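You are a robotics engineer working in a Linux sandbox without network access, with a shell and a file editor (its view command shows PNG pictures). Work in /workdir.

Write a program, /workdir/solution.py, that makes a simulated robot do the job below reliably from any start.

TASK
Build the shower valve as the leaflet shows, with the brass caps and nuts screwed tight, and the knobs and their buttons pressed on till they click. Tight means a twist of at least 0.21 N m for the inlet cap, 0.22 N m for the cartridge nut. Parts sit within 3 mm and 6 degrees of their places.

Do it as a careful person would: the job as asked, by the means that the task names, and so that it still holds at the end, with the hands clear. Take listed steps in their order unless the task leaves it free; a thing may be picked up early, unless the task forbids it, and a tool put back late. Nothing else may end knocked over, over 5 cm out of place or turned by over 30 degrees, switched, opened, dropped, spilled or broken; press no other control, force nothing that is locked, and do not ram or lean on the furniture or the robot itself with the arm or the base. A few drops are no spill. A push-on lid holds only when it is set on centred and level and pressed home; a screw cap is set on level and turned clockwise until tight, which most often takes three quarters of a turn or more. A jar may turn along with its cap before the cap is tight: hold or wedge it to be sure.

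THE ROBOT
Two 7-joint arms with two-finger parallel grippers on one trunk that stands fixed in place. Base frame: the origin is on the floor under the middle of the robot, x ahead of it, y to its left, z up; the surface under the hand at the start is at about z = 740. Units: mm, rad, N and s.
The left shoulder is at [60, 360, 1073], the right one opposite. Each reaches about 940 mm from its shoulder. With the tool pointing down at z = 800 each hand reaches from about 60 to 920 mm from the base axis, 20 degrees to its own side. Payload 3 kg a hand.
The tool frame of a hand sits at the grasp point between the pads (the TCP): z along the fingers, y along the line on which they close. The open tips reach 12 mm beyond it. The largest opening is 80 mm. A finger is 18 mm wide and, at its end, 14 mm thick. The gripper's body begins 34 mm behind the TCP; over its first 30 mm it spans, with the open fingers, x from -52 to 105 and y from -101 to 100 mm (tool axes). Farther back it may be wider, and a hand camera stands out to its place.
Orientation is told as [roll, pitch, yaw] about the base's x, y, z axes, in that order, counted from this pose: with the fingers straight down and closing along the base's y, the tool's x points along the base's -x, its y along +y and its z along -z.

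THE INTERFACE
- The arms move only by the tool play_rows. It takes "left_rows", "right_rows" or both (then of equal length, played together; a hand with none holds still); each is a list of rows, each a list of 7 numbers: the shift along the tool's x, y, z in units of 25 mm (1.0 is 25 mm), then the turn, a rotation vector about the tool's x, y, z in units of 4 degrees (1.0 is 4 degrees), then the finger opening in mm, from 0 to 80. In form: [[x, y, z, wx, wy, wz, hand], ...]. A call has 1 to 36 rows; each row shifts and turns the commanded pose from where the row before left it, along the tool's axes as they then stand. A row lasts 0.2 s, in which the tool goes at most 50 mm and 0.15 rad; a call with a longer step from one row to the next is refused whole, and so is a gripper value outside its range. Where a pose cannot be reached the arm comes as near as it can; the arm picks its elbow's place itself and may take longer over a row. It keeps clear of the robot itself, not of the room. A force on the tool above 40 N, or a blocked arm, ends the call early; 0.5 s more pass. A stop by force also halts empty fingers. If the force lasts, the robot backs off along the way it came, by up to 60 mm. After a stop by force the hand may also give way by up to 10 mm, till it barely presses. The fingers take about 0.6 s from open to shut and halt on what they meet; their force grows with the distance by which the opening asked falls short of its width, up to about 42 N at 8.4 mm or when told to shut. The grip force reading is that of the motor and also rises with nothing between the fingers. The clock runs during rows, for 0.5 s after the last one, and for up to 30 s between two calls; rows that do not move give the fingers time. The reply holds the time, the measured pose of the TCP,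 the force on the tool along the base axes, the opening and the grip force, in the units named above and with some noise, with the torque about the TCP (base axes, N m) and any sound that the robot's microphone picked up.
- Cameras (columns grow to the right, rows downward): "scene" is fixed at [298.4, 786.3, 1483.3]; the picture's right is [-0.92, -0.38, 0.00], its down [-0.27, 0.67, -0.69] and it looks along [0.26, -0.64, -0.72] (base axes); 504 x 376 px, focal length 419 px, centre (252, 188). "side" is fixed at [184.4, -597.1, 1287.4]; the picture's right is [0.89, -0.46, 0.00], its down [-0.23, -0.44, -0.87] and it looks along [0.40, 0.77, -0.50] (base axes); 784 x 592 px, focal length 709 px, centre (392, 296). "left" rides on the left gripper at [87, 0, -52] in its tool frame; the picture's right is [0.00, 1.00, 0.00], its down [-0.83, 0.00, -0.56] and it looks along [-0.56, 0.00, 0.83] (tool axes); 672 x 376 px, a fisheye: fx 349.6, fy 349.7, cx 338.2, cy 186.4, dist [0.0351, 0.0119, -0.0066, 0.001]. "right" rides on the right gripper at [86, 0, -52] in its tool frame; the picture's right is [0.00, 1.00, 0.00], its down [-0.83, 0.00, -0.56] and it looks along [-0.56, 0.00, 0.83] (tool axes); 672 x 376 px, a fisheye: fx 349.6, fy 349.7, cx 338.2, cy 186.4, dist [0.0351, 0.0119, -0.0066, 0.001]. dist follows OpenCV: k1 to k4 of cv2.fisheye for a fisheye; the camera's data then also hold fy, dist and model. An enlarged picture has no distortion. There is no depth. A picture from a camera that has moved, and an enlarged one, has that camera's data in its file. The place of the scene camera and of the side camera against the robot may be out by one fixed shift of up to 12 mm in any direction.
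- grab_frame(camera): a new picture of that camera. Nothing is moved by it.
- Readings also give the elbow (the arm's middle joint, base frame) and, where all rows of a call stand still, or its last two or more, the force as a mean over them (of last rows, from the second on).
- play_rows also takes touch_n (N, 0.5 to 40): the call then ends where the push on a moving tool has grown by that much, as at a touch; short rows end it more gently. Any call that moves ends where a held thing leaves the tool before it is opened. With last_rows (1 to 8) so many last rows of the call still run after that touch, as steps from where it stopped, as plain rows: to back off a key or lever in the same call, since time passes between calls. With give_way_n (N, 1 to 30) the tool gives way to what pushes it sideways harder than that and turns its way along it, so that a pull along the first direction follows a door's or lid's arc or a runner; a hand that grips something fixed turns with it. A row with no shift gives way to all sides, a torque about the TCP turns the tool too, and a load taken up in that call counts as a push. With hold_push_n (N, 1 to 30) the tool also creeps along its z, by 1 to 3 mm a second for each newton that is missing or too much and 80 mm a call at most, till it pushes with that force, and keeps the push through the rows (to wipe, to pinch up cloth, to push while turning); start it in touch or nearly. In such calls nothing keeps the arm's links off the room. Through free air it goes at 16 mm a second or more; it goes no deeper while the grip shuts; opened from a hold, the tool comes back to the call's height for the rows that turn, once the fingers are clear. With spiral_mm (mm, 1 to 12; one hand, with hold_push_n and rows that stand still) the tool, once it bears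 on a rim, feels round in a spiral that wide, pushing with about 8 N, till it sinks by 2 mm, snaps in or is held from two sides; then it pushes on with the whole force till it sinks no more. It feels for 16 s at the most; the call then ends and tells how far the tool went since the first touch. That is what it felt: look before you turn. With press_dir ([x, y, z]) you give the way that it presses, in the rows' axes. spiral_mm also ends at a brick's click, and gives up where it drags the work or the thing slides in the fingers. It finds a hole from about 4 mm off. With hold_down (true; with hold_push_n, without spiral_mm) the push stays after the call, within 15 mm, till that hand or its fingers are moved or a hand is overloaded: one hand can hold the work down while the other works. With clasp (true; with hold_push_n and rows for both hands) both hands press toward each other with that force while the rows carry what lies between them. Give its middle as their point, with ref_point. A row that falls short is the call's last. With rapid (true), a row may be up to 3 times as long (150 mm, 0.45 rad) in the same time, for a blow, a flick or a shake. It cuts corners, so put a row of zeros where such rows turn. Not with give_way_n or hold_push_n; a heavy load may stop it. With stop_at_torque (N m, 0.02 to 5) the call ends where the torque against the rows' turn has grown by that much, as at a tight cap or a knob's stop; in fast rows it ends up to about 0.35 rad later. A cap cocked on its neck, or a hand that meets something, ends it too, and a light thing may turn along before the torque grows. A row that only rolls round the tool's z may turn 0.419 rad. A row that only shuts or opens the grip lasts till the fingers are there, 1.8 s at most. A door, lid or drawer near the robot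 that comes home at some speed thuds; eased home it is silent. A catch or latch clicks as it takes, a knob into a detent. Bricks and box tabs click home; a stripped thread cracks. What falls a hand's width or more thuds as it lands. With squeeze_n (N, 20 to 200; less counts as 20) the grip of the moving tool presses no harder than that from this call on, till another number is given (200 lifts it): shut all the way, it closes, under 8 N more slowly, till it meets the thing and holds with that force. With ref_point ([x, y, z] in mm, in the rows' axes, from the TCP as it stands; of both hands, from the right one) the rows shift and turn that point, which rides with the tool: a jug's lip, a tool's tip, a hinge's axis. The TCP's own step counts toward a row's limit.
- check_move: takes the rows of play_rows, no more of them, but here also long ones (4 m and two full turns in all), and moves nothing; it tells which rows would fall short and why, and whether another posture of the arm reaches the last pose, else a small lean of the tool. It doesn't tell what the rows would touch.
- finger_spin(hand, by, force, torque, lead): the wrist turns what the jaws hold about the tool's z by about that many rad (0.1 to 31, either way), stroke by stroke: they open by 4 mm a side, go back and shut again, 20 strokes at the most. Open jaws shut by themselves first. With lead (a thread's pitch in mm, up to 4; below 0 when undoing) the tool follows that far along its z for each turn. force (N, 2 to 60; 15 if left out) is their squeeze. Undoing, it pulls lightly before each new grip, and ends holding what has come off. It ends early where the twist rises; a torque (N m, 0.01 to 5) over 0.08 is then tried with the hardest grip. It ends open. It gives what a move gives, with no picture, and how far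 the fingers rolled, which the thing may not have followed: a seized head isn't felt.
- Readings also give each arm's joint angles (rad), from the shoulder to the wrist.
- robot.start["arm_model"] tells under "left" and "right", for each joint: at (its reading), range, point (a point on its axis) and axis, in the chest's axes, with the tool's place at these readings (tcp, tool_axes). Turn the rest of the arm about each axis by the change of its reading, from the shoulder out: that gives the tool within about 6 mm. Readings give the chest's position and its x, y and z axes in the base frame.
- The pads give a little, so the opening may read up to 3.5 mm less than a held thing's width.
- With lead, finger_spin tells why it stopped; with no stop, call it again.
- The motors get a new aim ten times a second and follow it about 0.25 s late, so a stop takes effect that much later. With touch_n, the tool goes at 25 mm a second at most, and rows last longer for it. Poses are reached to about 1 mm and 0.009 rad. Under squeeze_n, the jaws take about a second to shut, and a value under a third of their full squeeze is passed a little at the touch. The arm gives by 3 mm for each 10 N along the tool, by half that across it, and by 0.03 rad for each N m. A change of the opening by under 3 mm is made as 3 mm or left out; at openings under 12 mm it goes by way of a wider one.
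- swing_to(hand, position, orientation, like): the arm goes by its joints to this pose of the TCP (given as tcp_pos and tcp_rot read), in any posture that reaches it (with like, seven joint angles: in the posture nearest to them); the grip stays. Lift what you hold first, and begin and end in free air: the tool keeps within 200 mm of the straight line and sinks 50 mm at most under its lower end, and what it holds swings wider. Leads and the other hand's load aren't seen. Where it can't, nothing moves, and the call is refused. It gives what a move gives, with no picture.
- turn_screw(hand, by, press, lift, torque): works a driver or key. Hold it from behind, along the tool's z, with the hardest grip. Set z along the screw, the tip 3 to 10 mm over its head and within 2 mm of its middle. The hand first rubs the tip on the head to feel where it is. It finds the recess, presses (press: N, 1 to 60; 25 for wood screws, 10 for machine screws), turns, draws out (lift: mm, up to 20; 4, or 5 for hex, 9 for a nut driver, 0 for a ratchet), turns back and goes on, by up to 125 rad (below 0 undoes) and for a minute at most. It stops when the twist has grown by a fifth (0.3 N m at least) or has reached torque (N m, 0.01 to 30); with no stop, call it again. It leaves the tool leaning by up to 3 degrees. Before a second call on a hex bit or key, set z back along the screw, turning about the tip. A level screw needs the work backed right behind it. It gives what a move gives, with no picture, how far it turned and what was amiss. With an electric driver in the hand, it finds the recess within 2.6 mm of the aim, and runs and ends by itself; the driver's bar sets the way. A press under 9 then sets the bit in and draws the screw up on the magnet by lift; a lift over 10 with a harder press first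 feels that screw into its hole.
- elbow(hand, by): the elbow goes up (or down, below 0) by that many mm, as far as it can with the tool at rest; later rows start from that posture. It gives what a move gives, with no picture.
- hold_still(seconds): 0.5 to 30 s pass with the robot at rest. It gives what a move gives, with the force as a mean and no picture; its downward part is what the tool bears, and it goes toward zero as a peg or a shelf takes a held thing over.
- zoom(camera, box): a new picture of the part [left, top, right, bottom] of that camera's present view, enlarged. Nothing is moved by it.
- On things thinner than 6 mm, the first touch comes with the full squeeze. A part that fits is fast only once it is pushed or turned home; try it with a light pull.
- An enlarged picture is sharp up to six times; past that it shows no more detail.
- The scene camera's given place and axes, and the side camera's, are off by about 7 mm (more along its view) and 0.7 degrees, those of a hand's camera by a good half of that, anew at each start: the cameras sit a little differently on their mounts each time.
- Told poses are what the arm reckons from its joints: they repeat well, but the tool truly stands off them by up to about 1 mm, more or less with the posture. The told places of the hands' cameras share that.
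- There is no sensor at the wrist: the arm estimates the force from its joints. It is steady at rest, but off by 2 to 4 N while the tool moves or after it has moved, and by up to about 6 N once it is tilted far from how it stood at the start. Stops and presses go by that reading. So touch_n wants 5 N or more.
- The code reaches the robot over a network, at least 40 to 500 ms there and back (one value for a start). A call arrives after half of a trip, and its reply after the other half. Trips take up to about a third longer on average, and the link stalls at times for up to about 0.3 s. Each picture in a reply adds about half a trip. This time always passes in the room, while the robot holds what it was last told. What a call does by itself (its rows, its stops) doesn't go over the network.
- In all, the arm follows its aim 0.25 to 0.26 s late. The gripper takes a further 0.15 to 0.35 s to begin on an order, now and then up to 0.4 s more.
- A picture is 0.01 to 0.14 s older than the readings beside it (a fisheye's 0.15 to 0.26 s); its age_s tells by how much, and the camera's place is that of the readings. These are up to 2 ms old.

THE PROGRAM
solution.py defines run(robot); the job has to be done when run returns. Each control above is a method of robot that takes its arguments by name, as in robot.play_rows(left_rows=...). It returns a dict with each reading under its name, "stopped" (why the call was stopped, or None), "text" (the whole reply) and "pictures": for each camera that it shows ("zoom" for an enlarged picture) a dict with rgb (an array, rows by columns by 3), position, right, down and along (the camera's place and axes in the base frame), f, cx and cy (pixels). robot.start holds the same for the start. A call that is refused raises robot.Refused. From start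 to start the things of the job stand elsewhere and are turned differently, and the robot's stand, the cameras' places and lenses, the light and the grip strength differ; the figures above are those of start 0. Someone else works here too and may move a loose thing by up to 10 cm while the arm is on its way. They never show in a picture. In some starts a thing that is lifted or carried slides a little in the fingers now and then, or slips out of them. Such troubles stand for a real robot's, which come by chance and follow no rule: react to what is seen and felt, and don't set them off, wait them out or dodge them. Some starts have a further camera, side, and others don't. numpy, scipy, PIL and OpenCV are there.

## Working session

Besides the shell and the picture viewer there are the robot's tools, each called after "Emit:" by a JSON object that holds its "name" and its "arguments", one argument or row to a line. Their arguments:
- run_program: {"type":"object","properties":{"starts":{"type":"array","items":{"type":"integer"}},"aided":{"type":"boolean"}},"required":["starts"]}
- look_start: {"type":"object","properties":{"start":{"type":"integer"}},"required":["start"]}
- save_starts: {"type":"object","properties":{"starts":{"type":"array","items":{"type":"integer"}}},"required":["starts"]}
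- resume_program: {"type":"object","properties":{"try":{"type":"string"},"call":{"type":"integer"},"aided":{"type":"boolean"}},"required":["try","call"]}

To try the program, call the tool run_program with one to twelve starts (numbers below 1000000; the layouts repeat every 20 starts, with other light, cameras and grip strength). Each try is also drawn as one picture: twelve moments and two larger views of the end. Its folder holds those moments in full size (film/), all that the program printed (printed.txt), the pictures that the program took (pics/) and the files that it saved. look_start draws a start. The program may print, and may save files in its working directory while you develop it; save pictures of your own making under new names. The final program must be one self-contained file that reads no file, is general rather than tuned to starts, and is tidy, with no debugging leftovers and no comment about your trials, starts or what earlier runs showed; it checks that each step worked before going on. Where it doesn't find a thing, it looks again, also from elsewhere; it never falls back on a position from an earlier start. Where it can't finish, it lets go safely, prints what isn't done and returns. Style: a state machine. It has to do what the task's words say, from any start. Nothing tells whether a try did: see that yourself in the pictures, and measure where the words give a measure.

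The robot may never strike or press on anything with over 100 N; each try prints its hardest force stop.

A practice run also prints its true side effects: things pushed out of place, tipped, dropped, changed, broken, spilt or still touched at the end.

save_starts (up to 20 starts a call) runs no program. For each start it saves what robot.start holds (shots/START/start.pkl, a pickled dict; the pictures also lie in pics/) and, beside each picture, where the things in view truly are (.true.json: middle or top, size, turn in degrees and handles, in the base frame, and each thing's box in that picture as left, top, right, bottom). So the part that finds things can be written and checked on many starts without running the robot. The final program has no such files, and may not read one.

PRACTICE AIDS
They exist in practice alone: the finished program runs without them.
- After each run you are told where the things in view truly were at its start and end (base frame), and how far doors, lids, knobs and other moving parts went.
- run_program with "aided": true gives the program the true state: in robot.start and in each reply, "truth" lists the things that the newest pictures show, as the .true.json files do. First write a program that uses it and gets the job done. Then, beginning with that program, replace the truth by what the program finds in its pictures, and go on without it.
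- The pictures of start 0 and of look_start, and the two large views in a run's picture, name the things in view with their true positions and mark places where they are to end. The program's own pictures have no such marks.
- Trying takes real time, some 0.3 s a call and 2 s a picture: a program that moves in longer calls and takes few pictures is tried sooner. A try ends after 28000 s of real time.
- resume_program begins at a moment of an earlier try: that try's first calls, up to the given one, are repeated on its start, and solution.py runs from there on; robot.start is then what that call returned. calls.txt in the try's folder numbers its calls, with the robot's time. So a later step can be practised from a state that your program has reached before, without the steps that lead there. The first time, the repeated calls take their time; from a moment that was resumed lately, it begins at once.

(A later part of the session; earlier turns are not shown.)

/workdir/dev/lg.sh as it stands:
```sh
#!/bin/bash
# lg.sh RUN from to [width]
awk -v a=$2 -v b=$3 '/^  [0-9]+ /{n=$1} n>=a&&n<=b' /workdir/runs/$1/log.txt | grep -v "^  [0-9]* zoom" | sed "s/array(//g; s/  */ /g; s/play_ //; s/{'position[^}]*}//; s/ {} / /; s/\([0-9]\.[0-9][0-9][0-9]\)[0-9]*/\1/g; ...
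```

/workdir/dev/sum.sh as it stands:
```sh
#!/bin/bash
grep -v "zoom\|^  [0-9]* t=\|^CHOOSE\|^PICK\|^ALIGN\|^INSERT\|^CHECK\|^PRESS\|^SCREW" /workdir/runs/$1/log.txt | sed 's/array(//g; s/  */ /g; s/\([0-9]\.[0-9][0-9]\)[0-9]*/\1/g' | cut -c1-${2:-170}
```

Emit:
{"name": "run_program", "arguments": {
  "starts": [60,61,62,63],
  "aided": true
}}

```text
start 60: the program ran to its end; ended at 3944 s after 1957 calls; force stops 1, the hardest at 40 N; side effects: hk inlet cap0 on the floor; hk inlet cap1 on the floor; picture: runs/047_start60/film.png
truly, at the start (base frame, mm): check valve middle [532.0, 257.0, 750.0], turned 148.0 degrees; gauze strainer middle [462.0, 258.0, 747.0], turned -50.0 degrees; check valve middle [555.0, -136.0, 750.0], turned 63.0 degrees; gauze strainer middle [714.0, 9.0, 747.0], turned 98.0 degrees; thermostat cartridge middle [600.0, -249.0, 772.0], turned -31.0 degrees; chrome sleeve middle [664.0, 454.0, 760.0], turned -147.0 degrees; flow cartridge middle [569.0, 320.0, 772.0], turned -35.0 degrees; chrome sleeve middle [616.0, -136.0, 760.0], turned -145.0 degrees; trim plate middle [765.0, 300.0, 754.0], turned -90.0 degrees; stop ring middle [794.0, 72.0, 745.0], turned 35.0 degrees; inlet cap middle [550.0, 521.0, 753.0], turned -122.0 degrees; inlet cap middle [506.0, -100.0, 753.0], turned -151.0 degrees; cartridge nut middle [480.0, 440.0, 748.0], turned -156.0 degrees; black knob middle [479.0, 143.0, 753.0], turned 158.0 degrees; red knob button middle [442.0, -170.0, 748.0], turned -152.0 degrees; cartridge nut middle [495.0, 27.0, 748.0], turned -140.0 degrees
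truly, at the end (base frame, mm): check valve middle [631.0, 2.0, 790.0], turned -2.0 degrees; gauze strainer middle [631.0, 2.0, 800.0], turned 48.0 degrees; check valve middle [630.0, 198.0, 790.0], turned 3.0 degrees; gauze strainer middle [631.0, 198.0, 800.0], turned -172.0 degrees; thermostat cartridge middle [630.0, 136.0, 804.0], turned -36.0 degrees; chrome sleeve middle [630.0, 137.0, 800.0], turned -133.0 degrees; flow cartridge middle [630.0, 64.0, 804.0], turned -30.0 degrees; chrome sleeve middle [189.0, 34.0, 66.0], turned -109.0 degrees; trim plate middle [632.0, 101.0, 813.0], turned -87.0 degrees; stop ring middle [631.0, 136.0, 825.0], turned -122.0 degrees; inlet cap middle [267.0, 492.0, 16.0], turned 141.0 degrees; inlet cap middle [185.0, 172.0, 15.0], turned -94.0 degrees; cartridge nut middle [630.0, 64.0, 794.0], turned -162.0 degrees; black knob middle [630.0, 136.0, 834.0], turned -75.0 degrees; red knob button middle [442.0, -170.0, 748.0], turned -152.0 degrees; cartridge nut middle [630.0, 136.0, 794.0], turned -60.0 degrees
fitted 15 calls 1957 clock 3943.4

start 61: the program ran to its end; ended at 2416 s after 1422 calls; force stops 0; side effects: hk core0 on the floor; picture: runs/047_start61/film.png
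truly, at the start (base frame, mm): check valve middle [552.0, 359.0, 750.0], turned -109.0 degrees; gauze strainer middle [419.0, 411.0, 747.0], turned 30.0 degrees; check valve middle [417.0, -254.0, 750.0], turned 114.0 degrees; gauze strainer middle [582.0, -144.0, 747.0], turned -61.0 degrees; thermostat cartridge middle [634.0, -178.0, 772.0], turned 103.0 degrees; chrome sleeve middle [427.0, 205.0, 760.0], turned 53.0 degrees; flow cartridge middle [624.0, 37.0, 772.0], turned 92.0 degrees; chrome sleeve middle [469.0, -358.0, 760.0], turned -172.0 degrees; trim plate middle [615.0, 200.0, 754.0], turned -90.0 degrees; stop ring middle [346.0, -245.0, 745.0], turned -19.0 degrees; inlet cap middle [358.0, 130.0, 753.0], turned 93.0 degrees; inlet cap middle [355.0, -57.0, 753.0], turned -169.0 degrees; cartridge nut middle [340.0, 0.0, 748.0], turned 6.0 degrees; black knob middle [526.0, 163.0, 753.0], turned -6.0 degrees; red knob button middle [347.0, -322.0, 748.0], turned -130.0 degrees; cartridge nut middle [578.0, -212.0, 748.0], turned -107.0 degrees
truly, at the end (base frame, mm): check valve middle [480.0, 98.0, 790.0], turned -109.0 degrees; gauze strainer middle [480.0, 99.0, 799.0], turned 0.0 degrees; check valve middle [480.0, -98.0, 790.0], turned 114.0 degrees; gauze strainer middle [480.0, -98.0, 799.0], turned 32.0 degrees; thermostat cartridge middle [73.0, -321.0, 14.0], turned 12.0 degrees; chrome sleeve middle [480.0, 36.0, 800.0], turned 52.0 degrees; flow cartridge middle [480.0, -36.0, 804.0], turned 90.0 degrees; chrome sleeve middle [480.0, -36.0, 800.0], turned 141.0 degrees; trim plate middle [481.0, 1.0, 813.0], turned -90.0 degrees; stop ring middle [481.0, 36.0, 825.0], turned -20.0 degrees; inlet cap middle [480.0, -98.0, 796.0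], turned -134.0 degrees; inlet cap middle [480.0, 98.0, 796.0], turned -73.0 degrees; cartridge nut middle [480.0, 36.0, 794.0], turned 171.0 degrees; black knob middle [480.0, 36.0, 834.0], turned -2.0 degrees; red knob button middle [359.0, -128.0, 748.0], turned -137.0 degrees; cartridge nut middle [480.0, -36.0, 794.0], turned -22.0 degrees
fitted 16 calls 1422 clock 2415.9

start 62: the program ran to its end; ended at 565 s after 627 calls; force stops 0; side effects: hk sieve0 is still touched; picture: runs/047_start62/film.png
truly, at the start (base frame, mm): check valve middle [463.0, -67.0, 750.0], turned 128.0 degrees; gauze strainer middle [585.0, 338.0, 747.0], turned -5.0 degrees; check valve middle [414.0, -89.0, 750.0], turned 93.0 degrees; gauze strainer middle [465.0, -172.0, 747.0], turned 116.0 degrees; thermostat cartridge middle [442.0, -380.0, 772.0], turned 144.0 degrees; chrome sleeve middle [487.0, 147.0, 760.0], turned 0.0 degrees; flow cartridge middle [708.0, -93.0, 772.0], turned -31.0 degrees; chrome sleeve middle [663.0, -202.0, 760.0], turned -119.0 degrees; trim plate middle [715.0, 200.0, 754.0], turned -90.0 degrees; stop ring middle [677.0, -376.0, 745.0], turned 50.0 degrees; inlet cap middle [419.0, 102.0, 753.0], turned -153.0 degrees; inlet cap middle [520.0, -318.0, 753.0], turned -80.0 degrees; cartridge nut middle [566.0, 243.0, 748.0], turned 141.0 degrees; black knob middle [735.0, 21.0, 753.0], turned -2.0 degrees; red knob button middle [542.0, -241.0, 748.0], turned 75.0 degrees; cartridge nut middle [461.0, -232.0, 748.0], turned 145.0 degrees
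truly, at the end (base frame, mm): check valve middle [581.0, 98.0, 790.0], turned 92.0 degrees; gauze strainer middle [497.0, 311.0, 763.0], turned 34.0 degrees; check valve middle [580.0, -97.0, 790.0], turned 18.0 degrees; gauze strainer middle [581.0, 97.0, 800.0], turned 131.0 degrees; thermostat cartridge middle [442.0, -380.0, 772.0], turned 144.0 degrees; chrome sleeve middle [487.0, 147.0, 760.0], turned 0.0 degrees; flow cartridge middle [708.0, -93.0, 772.0], turned -31.0 degrees; chrome sleeve middle [663.0, -202.0, 760.0], turned -119.0 degrees; trim plate middle [715.0, 200.0, 754.0], turned -90.0 degrees; stop ring middle [677.0, -376.0, 745.0], turned 50.0 degrees; inlet cap middle [419.0, 102.0, 753.0], turned -153.0 degrees; inlet cap middle [520.0, -318.0, 753.0], turned -80.0 degrees; cartridge nut middle [566.0, 243.0, 748.0], turned 141.0 degrees; black knob middle [735.0, 21.0, 753.0], turned -2.0 degrees; red knob button middle [542.0, -241.0, 748.0], turned 75.0 degrees; cartridge nut middle [461.0, -232.0, 748.0], turned 145.0 degrees
fitted 3 calls 627 clock 522.8

start 63: the program ran to its end; ended at 2684 s after 1499 calls; force stops 1, the hardest at 46 N; side effects: none; picture: runs/047_start63/film.png
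truly, at the start (base frame, mm): check valve middle [426.0, 249.0, 750.0], turned 173.0 degrees; gauze strainer middle [384.0, 238.0, 747.0], turned -23.0 degrees; check valve middle [382.0, -337.0, 750.0], turned 23.0 degrees; gauze strainer middle [345.0, -45.0, 747.0], turned -176.0 degrees; thermostat cartridge middle [391.0, -71.0, 772.0], turned -39.0 degrees; chrome sleeve middle [539.0, 410.0, 760.0], turned -147.0 degrees; flow cartridge middle [377.0, 310.0, 772.0], turned 37.0 degrees; chrome sleeve middle [469.0, -404.0, 760.0], turned 7.0 degrees; trim plate middle [665.0, 200.0, 754.0], turned -90.0 degrees; stop ring middle [447.0, -49.0, 745.0], turned -159.0 degrees; inlet cap middle [390.0, 82.0, 753.0], turned 6.0 degrees; inlet cap middle [485.0, -279.0, 753.0], turned -30.0 degrees; cartridge nut middle [446.0, 361.0, 748.0], turned -128.0 degrees; black knob middle [424.0, 176.0, 753.0], turned 169.0 degrees; red knob button middle [411.0, -137.0, 748.0], turned 22.0 degrees; cartridge nut middle [606.0, -187.0, 748.0], turned 132.0 degrees
truly, at the end (base frame, mm): check valve middle [530.0, 98.0, 790.0], turned 97.0 degrees; gauze strainer middle [530.0, 99.0, 799.0], turned -24.0 degrees; check valve middle [530.0, -98.0, 790.0], turned 12.0 degrees; gauze strainer middle [530.0, -98.0, 799.0], turned 168.0 degrees; thermostat cartridge middle [530.0, 36.0, 804.0], turned -35.0 degrees; chrome sleeve middle [530.0, -36.0, 800.0], turned -131.0 degrees; flow cartridge middle [530.0, -36.0, 804.0], turned 44.0 degrees; chrome sleeve middle [530.0, 35.0, 800.0], turned 7.0 degrees; trim plate middle [530.0, 0.0, 813.0], turned -90.0 degrees; stop ring middle [530.0, 36.0, 825.0], turned 147.0 degrees; inlet cap middle [530.0, 98.0, 796.0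], turned 146.0 degrees; inlet cap middle [530.0, -98.0, 796.0], turned 14.0 degrees; cartridge nut middle [530.0, 36.0, 794.0], turned -123.0 degrees; black knob middle [530.0, 36.0, 834.0], turned 169.0 degrees; red knob button middle [530.0, 36.0, 848.0], turned -43.0 degrees; cartridge nut middle [530.0, -36.0, 794.0], turned 62.0 degrees
fitted 18 calls 1499 clock 2684.2
```

```bash
cd /workdir && for s in 60 61 62 63; do echo "=== $s"; grep "DROP\|PRINT\|rescue at\|^SEARCH\|^RESCUE\|^EXAMINE\|^RETAKE\|^SET_ASIDE" runs/047_start$s/log.txt | sed 's/array(//g; s/  */ /g; s/\([0-9]\.[0-9]\)[0-9]*/\1/g' | grep -v "not done" | awk '/^(SEARCH|RESCUE|EXAMINE|RETAKE|SET_ASIDE)/{printf "%s@%s ", tolower($1), $4; next} {print ""; printf "%s | ", substr($0,1,140)}'; echo; done
```

```text
=== 60

 DROP check valve HOT row 3/11 at [-15. 1.] foot 65 | 
PRINT CARRY: practice drop | 
PRINT CHECK: the check valve is not on its seat | search_near@151 examine@163 examine@165 examine@165 
PRINT fitted: check valve on HOT | set_aside@192 set_aside@206 
PRINT PICK: the fingers did not find the check valve | search_near@227 set_aside@245 
 DROP check valve COLD row 4/12 at [ 3. -31.] foot 65 | 
PRINT CARRY: practice drop | 
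PRINT CHECK: the check valve is not on its seat | search_near@270 examine@283 examine@285 examine@285 set_aside@292 set_aside@305 
PRINT fitted: check valve on COLD | 
 DROP gauze strainer HOT row 4/14 at [-35. 9.] foot 71 | 
PRINT CARRY: practice drop | 
PRINT CHECK: the gauze strainer is not on its seat | search_near@358 
PRINT PICK: the gauze strainer has to be taken in another way | 
PRINT fitted: gauze strainer on HOT | set_aside@399 set_aside@411 
 DROP gauze strainer COLD row 2/16 at [-0. 0.] foot 71 | 
PRINT CARRY: practice drop | 
PRINT fitted: gauze strainer on COLD | 
 DROP inlet cap HOT row 5/20 at [ 4. 54.] foot 65 | 
PRINT CARRY: practice drop | 
PRINT CHECK: the inlet cap is not on its seat | search_near@471 search_valve@483 search_all@485 search_valve@562 search_all@567 search_valve@644 
 DROP gone | 
 DROP inlet cap COLD row 4/12 at [ -8. -31.] foot 77 | 
PRINT CARRY: practice drop | 
PRINT CHECK: the inlet cap is not on its seat | search_near@673 search_valve@685 search_all@688 search_valve@767 search_all@772 search_valve@851 
 DROP gone | set_aside@865 
 DROP thermostat car TEMP row 16/24 at [ -91. -187.] foot 11 | 
PRINT CARRY: practice drop | search_near@891 
PRINT fitted: thermostat cartridge on TEMP | 
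 DROP flow cartridge FLOW row 8/19 at [-95. 50.] foot 32 | 
PRINT CARRY: practice drop | search_near@943 examine@955 set_aside@963 set_aside@975 
PRINT fitted: flow cartridge on FLOW | 
 DROP cartridge nut TEMP row 5/17 at [-51. 19.] foot 98 | 
PRINT CARRY: practice drop | 
PRINT CHECK: the cartridge nut is not on its seat | search_near@1030 
PRINT fitted: cartridge nut on TEMP | 
 DROP cartridge nut FLOW row 17/24 at [-127. 239.] foot 11 | 
PRINT CARRY: practice drop | search_near@1127 
PRINT fitted: cartridge nut on FLOW | 
 DROP chrome sleeve TEMP row 2/25 at [0. 0.] foot 107 | 
PRINT CARRY: practice drop | 
PRINT CHECK: the chrome sleeve is not on its seat | search_valve@1223 
 rescue at [-7.1 0.5 72.5 ] yaw -1.3 opening 60 truth-found ([-0.3, 2.8 , 2.5 ]), 23, -142.0, [784.0, 847.0]) | rescue@1225 set_aside@1228 
PRINT fitted: chrome sleeve on TEMP | 
 DROP chrome sleeve FLOW row 5/21 at [-48. -34.] foot 80 | 
PRINT CARRY: practice drop | 
PRINT CHECK: the chrome sleeve is not on its seat | search_near@1280 examine@1293 examine@1295 examine@1297 search_valve@1299 search_all@1301 examine@1381 search_valve@1386 
 rescue at [-1.9 52.6 84.5 ] yaw 3.9 opening 59 truth-found ([ 2.3, 18.6, -24.5 ]), 0, -134.0, [780.0, 820.0]) | rescue@1391 
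PRINT RESCUE: the fingers did not find the chrome sleeve on the valve | search_near@1396 examine@1405 examine@1407 examine@1412 search_valve@1414 search_all@1419 examine@1499 search_valve@1504 
 DROP gone | 
PRINT fitted: trim plate on MIDDLE | set_aside@1540 
 DROP stop ring TEMP row 7/14 at [ 4. 87.] foot 84 | 
PRINT CARRY: practice drop | search_near@1564 
PRINT fitted: stop ring on TEMP | 
 DROP black knob TEMP row 5/14 at [-56. 3.] foot 101 | 
PRINT CARRY: practice drop | 
PRINT CHECK: the black knob is not on its seat | search_near@1617 examine@1629 set_aside@1637 set_aside@1649 
PRINT fitted: black knob on TEMP | set_aside@1686 
 DROP chrome knob FLOW row 5/15 at [ 37. -35.] foot 107 | 
PRINT CARRY: practice drop | 
PRINT CHECK: the chrome knob is not on its seat | search_near@1716 
PRINT PICK: the chrome knob has to be taken in another way | 
PRINT PICK: the left arm was stopped: stopped in row 7 (left hand): the force on the tool passed its limit at 40 N (the readings are from af | search_near@1741 search_valve@1743 search_all@1748 
PRINT PICK: the chrome knob has to be taken in another way | 
PRINT PICK: the right arm was stopped: stopped in row 9 (right hand): the arm was blocked (forearm on something outside); the commanded pose | search_near@1846 search_valve@1848 search_all@1850 
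PRINT PICK: the chrome knob has to be taken in another way | 
PRINT PICK: the right arm was stopped: stopped in row 10 (right hand): the arm was blocked (forearm on something outside); the commanded pos | search_near@1947 search_valve@1949 
 rescue at [12.0 1.0 82. ] yaw -0.2 opening 42 truth-found None | rescue@1951 
PRINT RESCUE: the fingers did not find the chrome knob on the valve | 
=== 61

PRINT fitted: check valve on HOT | 
PRINT fitted: check valve on COLD | 
 DROP gauze strainer HOT row 14/23 at [-132. 148.] foot 11 | 
PRINT CARRY: practice drop | search_near@185 
PRINT fitted: gauze strainer on HOT | 
 DROP gauze strainer COLD row 4/10 at [41. -2.] foot 71 | 
PRINT CARRY: practice drop | 
PRINT CHECK: the gauze strainer is not on its seat | search_near@243 
PRINT PICK: the gauze strainer has to be taken in another way | 
PRINT CHOOSE: no hand can get at the gauze strainer | search_near@260 
PRINT PICK: the gauze strainer has to be taken in another way | set_aside@285 set_aside@300 set_aside@313 
PRINT fitted: gauze strainer on COLD | 
 DROP inlet cap HOT row 4/12 at [-39. 11.] foot 77 | 
PRINT CARRY: practice drop | 
PRINT CHECK: the inlet cap is not on its seat | search_near@364 
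PRINT PICK: the inlet cap has to be taken in another way | 
PRINT fitted: inlet cap on HOT | set_aside@450 set_aside@464 
PRINT fitted: inlet cap on COLD | 
 DROP thermostat car TEMP row 3/16 at [ 13. -11.] foot 65 | 
PRINT CARRY: practice drop | 
PRINT CHECK: the thermostat cartridge is not on its seat | search_near@558 search_valve@570 
 rescue at [ 1.9 28.3 42.7 ] yaw 1.8 opening 54 truth-found ([-14. , -1.2, 11.3 ]), 84, -118.0, [775.0, 813.0]) | rescue@572 set_aside@576 
PRINT PICK: the thermostat cartridge is not where it was | search_near@587 search_valve@602 search_all@607 search_valve@687 search_all@689 search_valve@769 
 DROP gone | 
PRINT fitted: flow cartridge on FLOW | 
 DROP cartridge nut TEMP row 2/13 at [0. 0.] foot 107 | 
PRINT CARRY: practice drop | 
PRINT the cartridge nut is not home yet, 4.8 mm over its seat | retake@825 
PRINT RETAKE: the fingers did not find the cartridge nut on its seat | 
PRINT CHECK: the cartridge nut is not on its seat | search_near@839 examine@852 examine@854 search_valve@856 
 rescue at [ 2.9 21.6 53.7] yaw 1.5 opening 53 truth-found ([-41.0, -34.6, 233.2]), 42, 176.0, [1006.0, 1047.0]) | rescue@858 set_aside@862 
PRINT fitted: cartridge nut on TEMP | 
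 DROP cartridge nut FLOW row 23/25 at [ 58. -168.] foot 26 | 
PRINT CARRY: practice drop | search_near@948 
PRINT fitted: cartridge nut on FLOW | 
PRINT fitted: chrome sleeve on TEMP | 
 DROP chrome sleeve FLOW row 5/26 at [ 50. -21.] foot 107 | 
PRINT CARRY: practice drop | 
PRINT CHECK: the chrome sleeve is not on its seat | search_near@1091 
PRINT PICK: the chrome sleeve has to be taken in another way | 
PRINT PICK: the chrome sleeve is not where it was | search_near@1112 examine@1124 examine@1126 search_valve@1128 
 rescue at [ 49.8 -118.7 13.5 ] yaw -1.3 opening 56 truth-found ([ 5.0, -22.2, 11.5 ]), 90, -161.0, [731.0, 799.0]) | rescue@1130 set_aside@1133 
PRINT PICK: the chrome sleeve has to be taken in another way | set_aside@1157 
PRINT fitted: chrome sleeve on FLOW | 
PRINT fitted: trim plate on MIDDLE | 
PRINT fitted: stop ring on TEMP | set_aside@1233 
 DROP black knob TEMP row 16/18 at [-116. 157.] foot 11 | 
PRINT CARRY: practice drop | search_near@1259 
PRINT fitted: black knob on TEMP | 
PRINT fitted: chrome knob on FLOW | 
 DROP red knob butto TEMP row 4/27 at [-30. -0.] foot 116 | 
PRINT CARRY: practice drop | 
PRINT CHECK: the red knob button is not on its seat | search_near@1357 
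PRINT PICK: the red knob button has to be taken in another way | set_aside@1380 set_aside@1392 
PRINT SET_ASIDE: it found no way there; nothing moved | 
PRINT RECOVER: it found no way there; nothing moved | 
PRINT RECOVER: it found no way there; nothing moved | 
PRINT RECOVER: it found no way there; nothing moved | 
PRINT RECOVER: it found no way there; nothing moved | 
PRINT RECOVER: it found no way there; nothing moved | 
PRINT RECOVER: it found no way there; nothing moved | 
PRINT RECOVER: it found no way there; nothing moved | 
PRINT RECOVER: it found no way there; nothing moved | 
PRINT RECOVER: it found no way there; nothing moved | 
PRINT RECOVER: it found no way there; nothing moved | 
PRINT RECOVER: it found no way there; nothing moved | 
PRINT FINISH: it found no way there; nothing moved | 
=== 62

 DROP check valve HOT row 9/16 at [-89. -38.] foot 11 | 
PRINT CARRY: practice drop | search_near@144 
PRINT PICK: the fingers did not find the check valve | search_near@165 
PRINT fitted: check valve on HOT | 
 DROP check valve COLD row 7/12 at [-82. -6.] foot 14 | 
PRINT CARRY: practice drop | search_near@214 
PRINT fitted: check valve on COLD | 
 DROP gauze strainer HOT row 2/16 at [ 0. -0.] foot 71 | 
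PRINT CARRY: practice drop | 
PRINT CHECK: the gauze strainer is not on its seat | search_near@269 
PRINT PICK: the gauze strainer has to be taken in another way | set_aside@291 
PRINT fitted: gauze strainer on HOT | set_aside@325 
PRINT SET_ASIDE: the right arm was stopped: out of reach | set_aside@327 
PRINT SET_ASIDE: there is no free spot on the table | set_aside@347 
PRINT SET_ASIDE: there is no free spot on the table | set_aside@367 
PRINT SET_ASIDE: there is no free spot on the table | set_aside@387 
PRINT SET_ASIDE: there is no free spot on the table | set_aside@407 
PRINT SET_ASIDE: there is no free spot on the table | set_aside@427 
PRINT SET_ASIDE: there is no free spot on the table | set_aside@447 
PRINT SET_ASIDE: there is no free spot on the table | set_aside@467 
PRINT SET_ASIDE: there is no free spot on the table | set_aside@487 
PRINT SET_ASIDE: there is no free spot on the table | set_aside@507 
PRINT SET_ASIDE: there is no free spot on the table | set_aside@527 
PRINT SET_ASIDE: there is no free spot on the table | set_aside@547 
PRINT SET_ASIDE: there is no free spot on the table | set_aside@567 
PRINT SET_ASIDE: there is no free spot on the table | set_aside@587 
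PRINT SET_ASIDE: there is no free spot on the table | set_aside@607 
PRINT FINISH: there is no free spot on the table | 
=== 63

PRINT fitted: check valve on HOT | 
 DROP check valve COLD row 2/16 at [-0. 0.] foot 65 | 
PRINT CARRY: practice drop | search_near@170 
PRINT CARRY: the right arm was stopped: stopped in row 6 (right hand): the held thing left the tool; the commanded pose is now the measured  | search_near@194 
PRINT fitted: check valve on COLD | 
PRINT fitted: gauze strainer on HOT | set_aside@254 
PRINT fitted: gauze strainer on COLD | 
PRINT CARRY: the left arm was stopped: stopped in row 18 (left hand): the held thing left the tool; the commanded pose is now the measured o | search_near@299 
PRINT fitted: inlet cap on HOT | 
PRINT fitted: inlet cap on COLD | 
PRINT fitted: thermostat cartridge on TEMP | 
PRINT CARRY: the right arm was stopped: stopped in row 5 (right hand): the held thing left the tool; the commanded pose is now the measured  | search_near@473 
PRINT fitted: flow cartridge on FLOW | 
 DROP cartridge nut TEMP row 4/21 at [22. 0.] foot 107 | 
PRINT CARRY: practice drop | 
PRINT CHECK: the cartridge nut is not on its seat | search_near@540 
PRINT PICK: the cartridge nut has to be taken in another way | set_aside@563 
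PRINT fitted: cartridge nut on TEMP | set_aside@639 
 DROP cartridge nut FLOW row 6/18 at [56. -6.] foot 80 | 
PRINT CARRY: practice drop | 
PRINT CHECK: the cartridge nut is not on its seat | search_near@669 
PRINT PICK: the cartridge nut has to be taken in another way | 
PRINT PICK: the right arm was stopped: stopped in row 18 (right hand): the arm was blocked (forearm on something outside); the commanded pos | search_near@694 
PRINT PICK: the cartridge nut has to be taken in another way | set_aside@719 
PRINT SET_ASIDE: the left arm was stopped: stopped in row 36 (left hand): the arm was blocked (forearm on something outside); the commanded  | set_aside@725 set_aside@740 
PRINT CARRY: the right arm was stopped: stopped in row 11 (right hand): the held thing left the tool; the commanded pose is now the measured | search_near@759 
PRINT fitted: cartridge nut on FLOW | 
PRINT fitted: chrome sleeve on TEMP | 
PRINT CHOOSE: no hand can get at the chrome sleeve | search_valve@916 search_all@916 
PRINT CARRY: the chrome sleeve has slid in the fingers | set_aside@1011 
PRINT fitted: chrome sleeve on FLOW | 
PRINT fitted: trim plate on MIDDLE | set_aside@1069 
 DROP stop ring TEMP row 16/18 at [135. -48.] foot 36 | 
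PRINT CARRY: practice drop | search_near@1092 
PRINT fitted: stop ring on TEMP | 
PRINT fitted: black knob on TEMP | 
 DROP chrome knob FLOW row 7/19 at [-84. 37.] foot 74 | 
PRINT CARRY: practice drop | search_near@1168 
PRINT fitted: chrome knob on FLOW | 
 DROP red knob butto TEMP row 15/17 at [-118. -136.] foot 32 | 
PRINT CARRY: practice drop | search_near@1219 
PRINT fitted: red knob button on TEMP | 
PRINT CARRY: the left arm was stopped: stopped in row 16 (left hand): the held thing left the tool; the commanded pose is now the measured o | search_near@1267 
PRINT PICK: the blue knob button has to be taken in another way | 
PRINT PICK: the blue knob button has to be taken in another way | 
PRINT PICK: the blue knob button is not where it was | search_near@1296 examine@1308 
PRINT PICK: the blue knob button is not where it was | search_near@1314 examine@1326 
PRINT PICK: the blue knob button is not where it was | search_near@1332 examine@1345 
PRINT PICK: the blue knob button is not where it was | search_near@1351 examine@1363 
PRINT PICK: the blue knob button is not where it was | search_near@1369 examine@1382 
PRINT PICK: the blue knob button is not where it was | search_near@1388 examine@1400 
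PRINT PICK: the blue knob button is not where it was | search_near@1406 examine@1419 
PRINT PICK: the blue knob button has to be taken in another way | set_aside@1434 set_aside@1449 
PRINT CARRY: the blue knob button has slid in the fingers | set_aside@1467 
PRINT fitted: blue knob button on FLOW | 
```

```bash
cd /workdir && dev/lg.sh 047_start62 312 332 260; echo; echo ======; dev/lg.sh 047_start61 1385 1400 260
```

```text
 312 l n=1 p=[580.5,97.6,830.9] r=[0.002,-0.002,-1.571] F=[0.2,0.7,-0.4] Tz=0.06 w=30.5 g=0.1 q=[0.5,0.5,-0.0,2.1,0.0,0.6,-1.1] 
 313 l n=1 p=[580.5,97.6,830.9] r=[0.002,-0.002,-1.571] F=[0.2,0.7,-0.4] Tz=0.06 w=0.0 g=24.3 q=[0.5,0.5,-0.0,2.1,0.0,0.6,-1.1] 
 314 l n=11 {touch_n: 8.0} p=[581.0,97.4,819.2] r=[0.002,-0.002,-1.571] F=[1.0,-1.1,0.0] Tz=-0.05 w=0.0 g=24.5 q=[0.5,0.5,-0.0,2.1,0.0,0.5,-1.1] row 10 (left hand): TOUCH 
 315 l n=4 p=[580.1,97.7,915.1] r=[0.002,-0.002,-1.571] F=[0.4,-0.8,-2.3] Tz=0.05 w=0.0 g=23.9 q=[0.5,0.3,-0.0,2.1,0.0,0.7,-1.1] 
 316 swing l n=0  p=[580.2,97.6,915.0] r=[0.002,-0.002,-1.571] F=[0.3,-0.8,-2.0] Tz=0.05 w=0.0 g=23.6 q=[0.5,0.3,-0.0,2.1,0.0,0.7,-1.1] 
PRINT fitted: gauze strainer on HOT
CHOOSE 3 call 316
 317 l n=19 p=[249.9,639.7,1049.4] r=[-0.005,0.0,0.003] F=[1.2,-0.8,-1.6] Tz=0.18 w=0.0 g=24.5 q=[-0.5,-0.7,-0.5,2.7,-0.4,1.1,-0.7] 
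 318 swing l n=0  p=[249.8,640.0,1050.0] r=[0.002,-0.002,0.002] F=[-0.3,0.3,-1.6] Tz=0.12 w=0.0 g=24.7 q=[-0.9,-0.6,-0.0,2.7,-0.0,1.1,-1.0] 
 gauze strainer right [498. 316. 740.] yaw 0.78 pitch -0.58 gap 16 cpu 0.1
PICK 3 call 319
 320 r n=27 p=[482.4,300.5,896.9] r=[-0.009,-0.262,0.775] F=[-2.0,1.4,0.6] Tz=-0.25 w=36.0 g=0.1 q=[0.5,1.0,0.7,1.3,-0.9,0.9,0.7] 
 321 swing r n=0  p=[482.3,301.2,900.7] r=[0.0,-0.258,0.777] F=[-0.8,0.7,-1.8] Tz=-0.19 w=36.0 g=0.0 q=[0.9,0.8,0.1,1.4,-0.2,0.7,0.4] 
 recognise gauze strainer ([499.38,314.39,740. ]),np.float64(3.92),1.6) truth-found ([ 0.62,0.61,-0.2 ]),91,-46.0,[735.0,767.0])
 323 r n=5 p=[496.4,312.3,828.2] r=[-0.002,-0.581,0.782] F=[-2.1,1.2,1.8] Tz=-0.22 w=36.0 g=0.1 q=[1.0,0.9,-0.1,1.5,-0.4,0.2,0.6] 
 324 r n=18 {touch_n: 8.0} p=[497.4,312.1,757.1] r=[-0.002,-0.578,0.78] F=[-1.6,1.5,0.2] Tz=-0.18 w=36.0 g=0.1 q=[1.1,1.1,-0.1,1.4,-0.4,0.1,0.6] 
 325 r n=1 {squeeze_n: 200} p=[497.4,312.1,757.1] r=[-0.002,-0.579,0.782] F=[-1.6,1.5,0.1] Tz=-0.2 w=20.7 g=31.1 q=[1.1,1.1,-0.1,1.4,-0.4,0.1,0.6] 
SET_ASIDE 3 call 325
 327 r n=29 p=[496.5,311.0,770.1] r=[0.0,0.0,1.662] F=[-1.2,-1.0,0.6] Tz=-0.06 w=20.7 g=31.1 q=[0.9,1.5,0.4,0.5,-0.4,1.2,-0.6] [right hand out of reach,approached as far as the arm can: row 11 (row 11: the arm is stretched; short by 1.0 mm and 0.122 rad)]
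PRINT SET_ASIDE: the right arm was stopped: out of reach
RECOVER 3 call 327
SET_ASIDE 3 call 327
 328 check_move short right hand would fall short: row 3,4 (row 3: the arm is stretched; short by 5.0 mm and 0.279 rad; another posture of the arm reaches the last pose)
 329 check_move short right hand would fall short: row 3,4,5 (row 3: the arm is stretched; short by 10.0 mm and 0.244 rad; another posture of the arm reaches the last pos
 330 check_move short right hand would fall short: row 3,4 (row 3: the arm is stretched; short by 8.0 mm and 0.262 rad; another posture of the arm reaches the last pose)
 331 check_move short right hand would fall short: row 3 (row 3: the arm is stretched; short by 3.0 mm and 0.14 rad; another posture of the arm reaches the last pose)
 332 check_move short right hand would fall short: row 3,4,5 (row 3: the arm is stretched; short by 1.0 mm and 0.244 rad; another posture of the arm reaches the last pose

======
 1385 l n=7 p=[338.5,-134.3,915.0] r=[0.005,-0.579,2.756] F=[-0.8,-0.7,-3.3] Tz=-0.02 w=41.5 g=0.1 q=[0.3,0.7,0.7,1.7,-0.1,1.4,-2.4] 
 1386 swing l n=0  p=[338.3,-135.2,915.1] r=[0.0,-0.583,2.759] F=[0.0,0.2,-1.2] Tz=0.04 w=41.5 g=0.0 q=[0.6,0.6,0.4,1.7,0.1,1.4,-2.6] 
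CHOOSE 16 call 1386
 red knob button left [ 330. -132. 740.] yaw -0.38 pitch -0.58 gap 63 cpu 0.2
PICK 16 call 1387
 1388 l n=29 p=[345.8,-138.1,894.9] r=[0.004,-0.002,-0.384] F=[0.7,0.0,0.1] Tz=-0.03 w=37.4 g=0.0 q=[1.2,0.3,-0.1,2.1,0.1,0.7,0.6] 
 recognise red knob button ([ 333.27,-125.1 ,740. ]),np.float64(-3.48),1.6) truth-found ([-0.27,0.1 ,0. ]),90,-109.0,[735.0,769.0])
 1390 l n=7 p=[329.5,-123.7,828.1] r=[0.0,-0.579,-0.339] F=[0.4,0.0,1.8] Tz=0.01 w=37.4 g=0.1 q=[1.9,0.6,-0.8,2.3,-1.0,0.0,1.9] 
 1391 l n=18 {touch_n: 8.0} p=[330.8,-124.0,757.1] r=[0.0,-0.579,-0.339] F=[1.0,0.9,1.5] Tz=0.01 w=37.4 g=0.0 q=[1.9,0.9,-0.8,2.3,-0.7,-0.2,1.8] 
 1392 l n=1 {squeeze_n: 200} p=[330.7,-123.9,758.1] r=[0.0,-0.579,-0.339] F=[0.7,0.8,0.9] Tz=-0.01 w=22.8 g=23.9 q=[1.9,0.9,-0.9,2.3,-0.7,-0.2,1.8] 
SET_ASIDE 16 call 1392
 1394 l n=24 p=[357.6,-137.8,771.7] r=[-0.003,0.9,-1.817] F=[0.5,-0.1,-0.9] Tz=0.12 w=22.8 g=24.2 q=[1.0,1.0,0.3,1.3,-0.7,1.7,-0.3] 
 1395 l n=20 {touch_n: 8.0} p=[357.9,-137.8,754.6] r=[-0.003,0.9,-1.817] F=[1.2,0.8,2.1] Tz=0.22 w=22.8 g=24.1 q=[1.0,1.1,0.3,1.3,-0.7,1.7,-0.3] row 12 (left hand): TOUCH 
 1396 l n=1 p=[357.9,-137.8,754.6] r=[-0.003,0.9,-1.817] F=[1.1,0.6,1.9] Tz=0.22 w=41.9 g=0.1 q=[1.0,1.1,0.3,1.3,-0.7,1.7,-0.3] 
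 1397 l n=7 p=[357.0,-137.1,914.3] r=[0.0,0.899,-1.817] F=[1.9,-0.5,0.9] Tz=0.22 w=41.9 g=0.0 q=[0.8,0.8,0.6,1.4,-0.8,1.9,-0.3] 
PRINT SET_ASIDE: it found no way there; nothing moved
RECOVER 16 call 1398
 1399 l n=1 p=[357.0,-137.1,914.3] r=[0.0,0.901,-1.817] F=[2.1,-0.5,1.1] Tz=0.25 w=41.9 g=0.1 q=[0.8,0.8,0.6,1.4,-0.8,1.9,-0.3] 
PRINT RECOVER: it found no way there; nothing moved
RECOVER 16 call 1400
```

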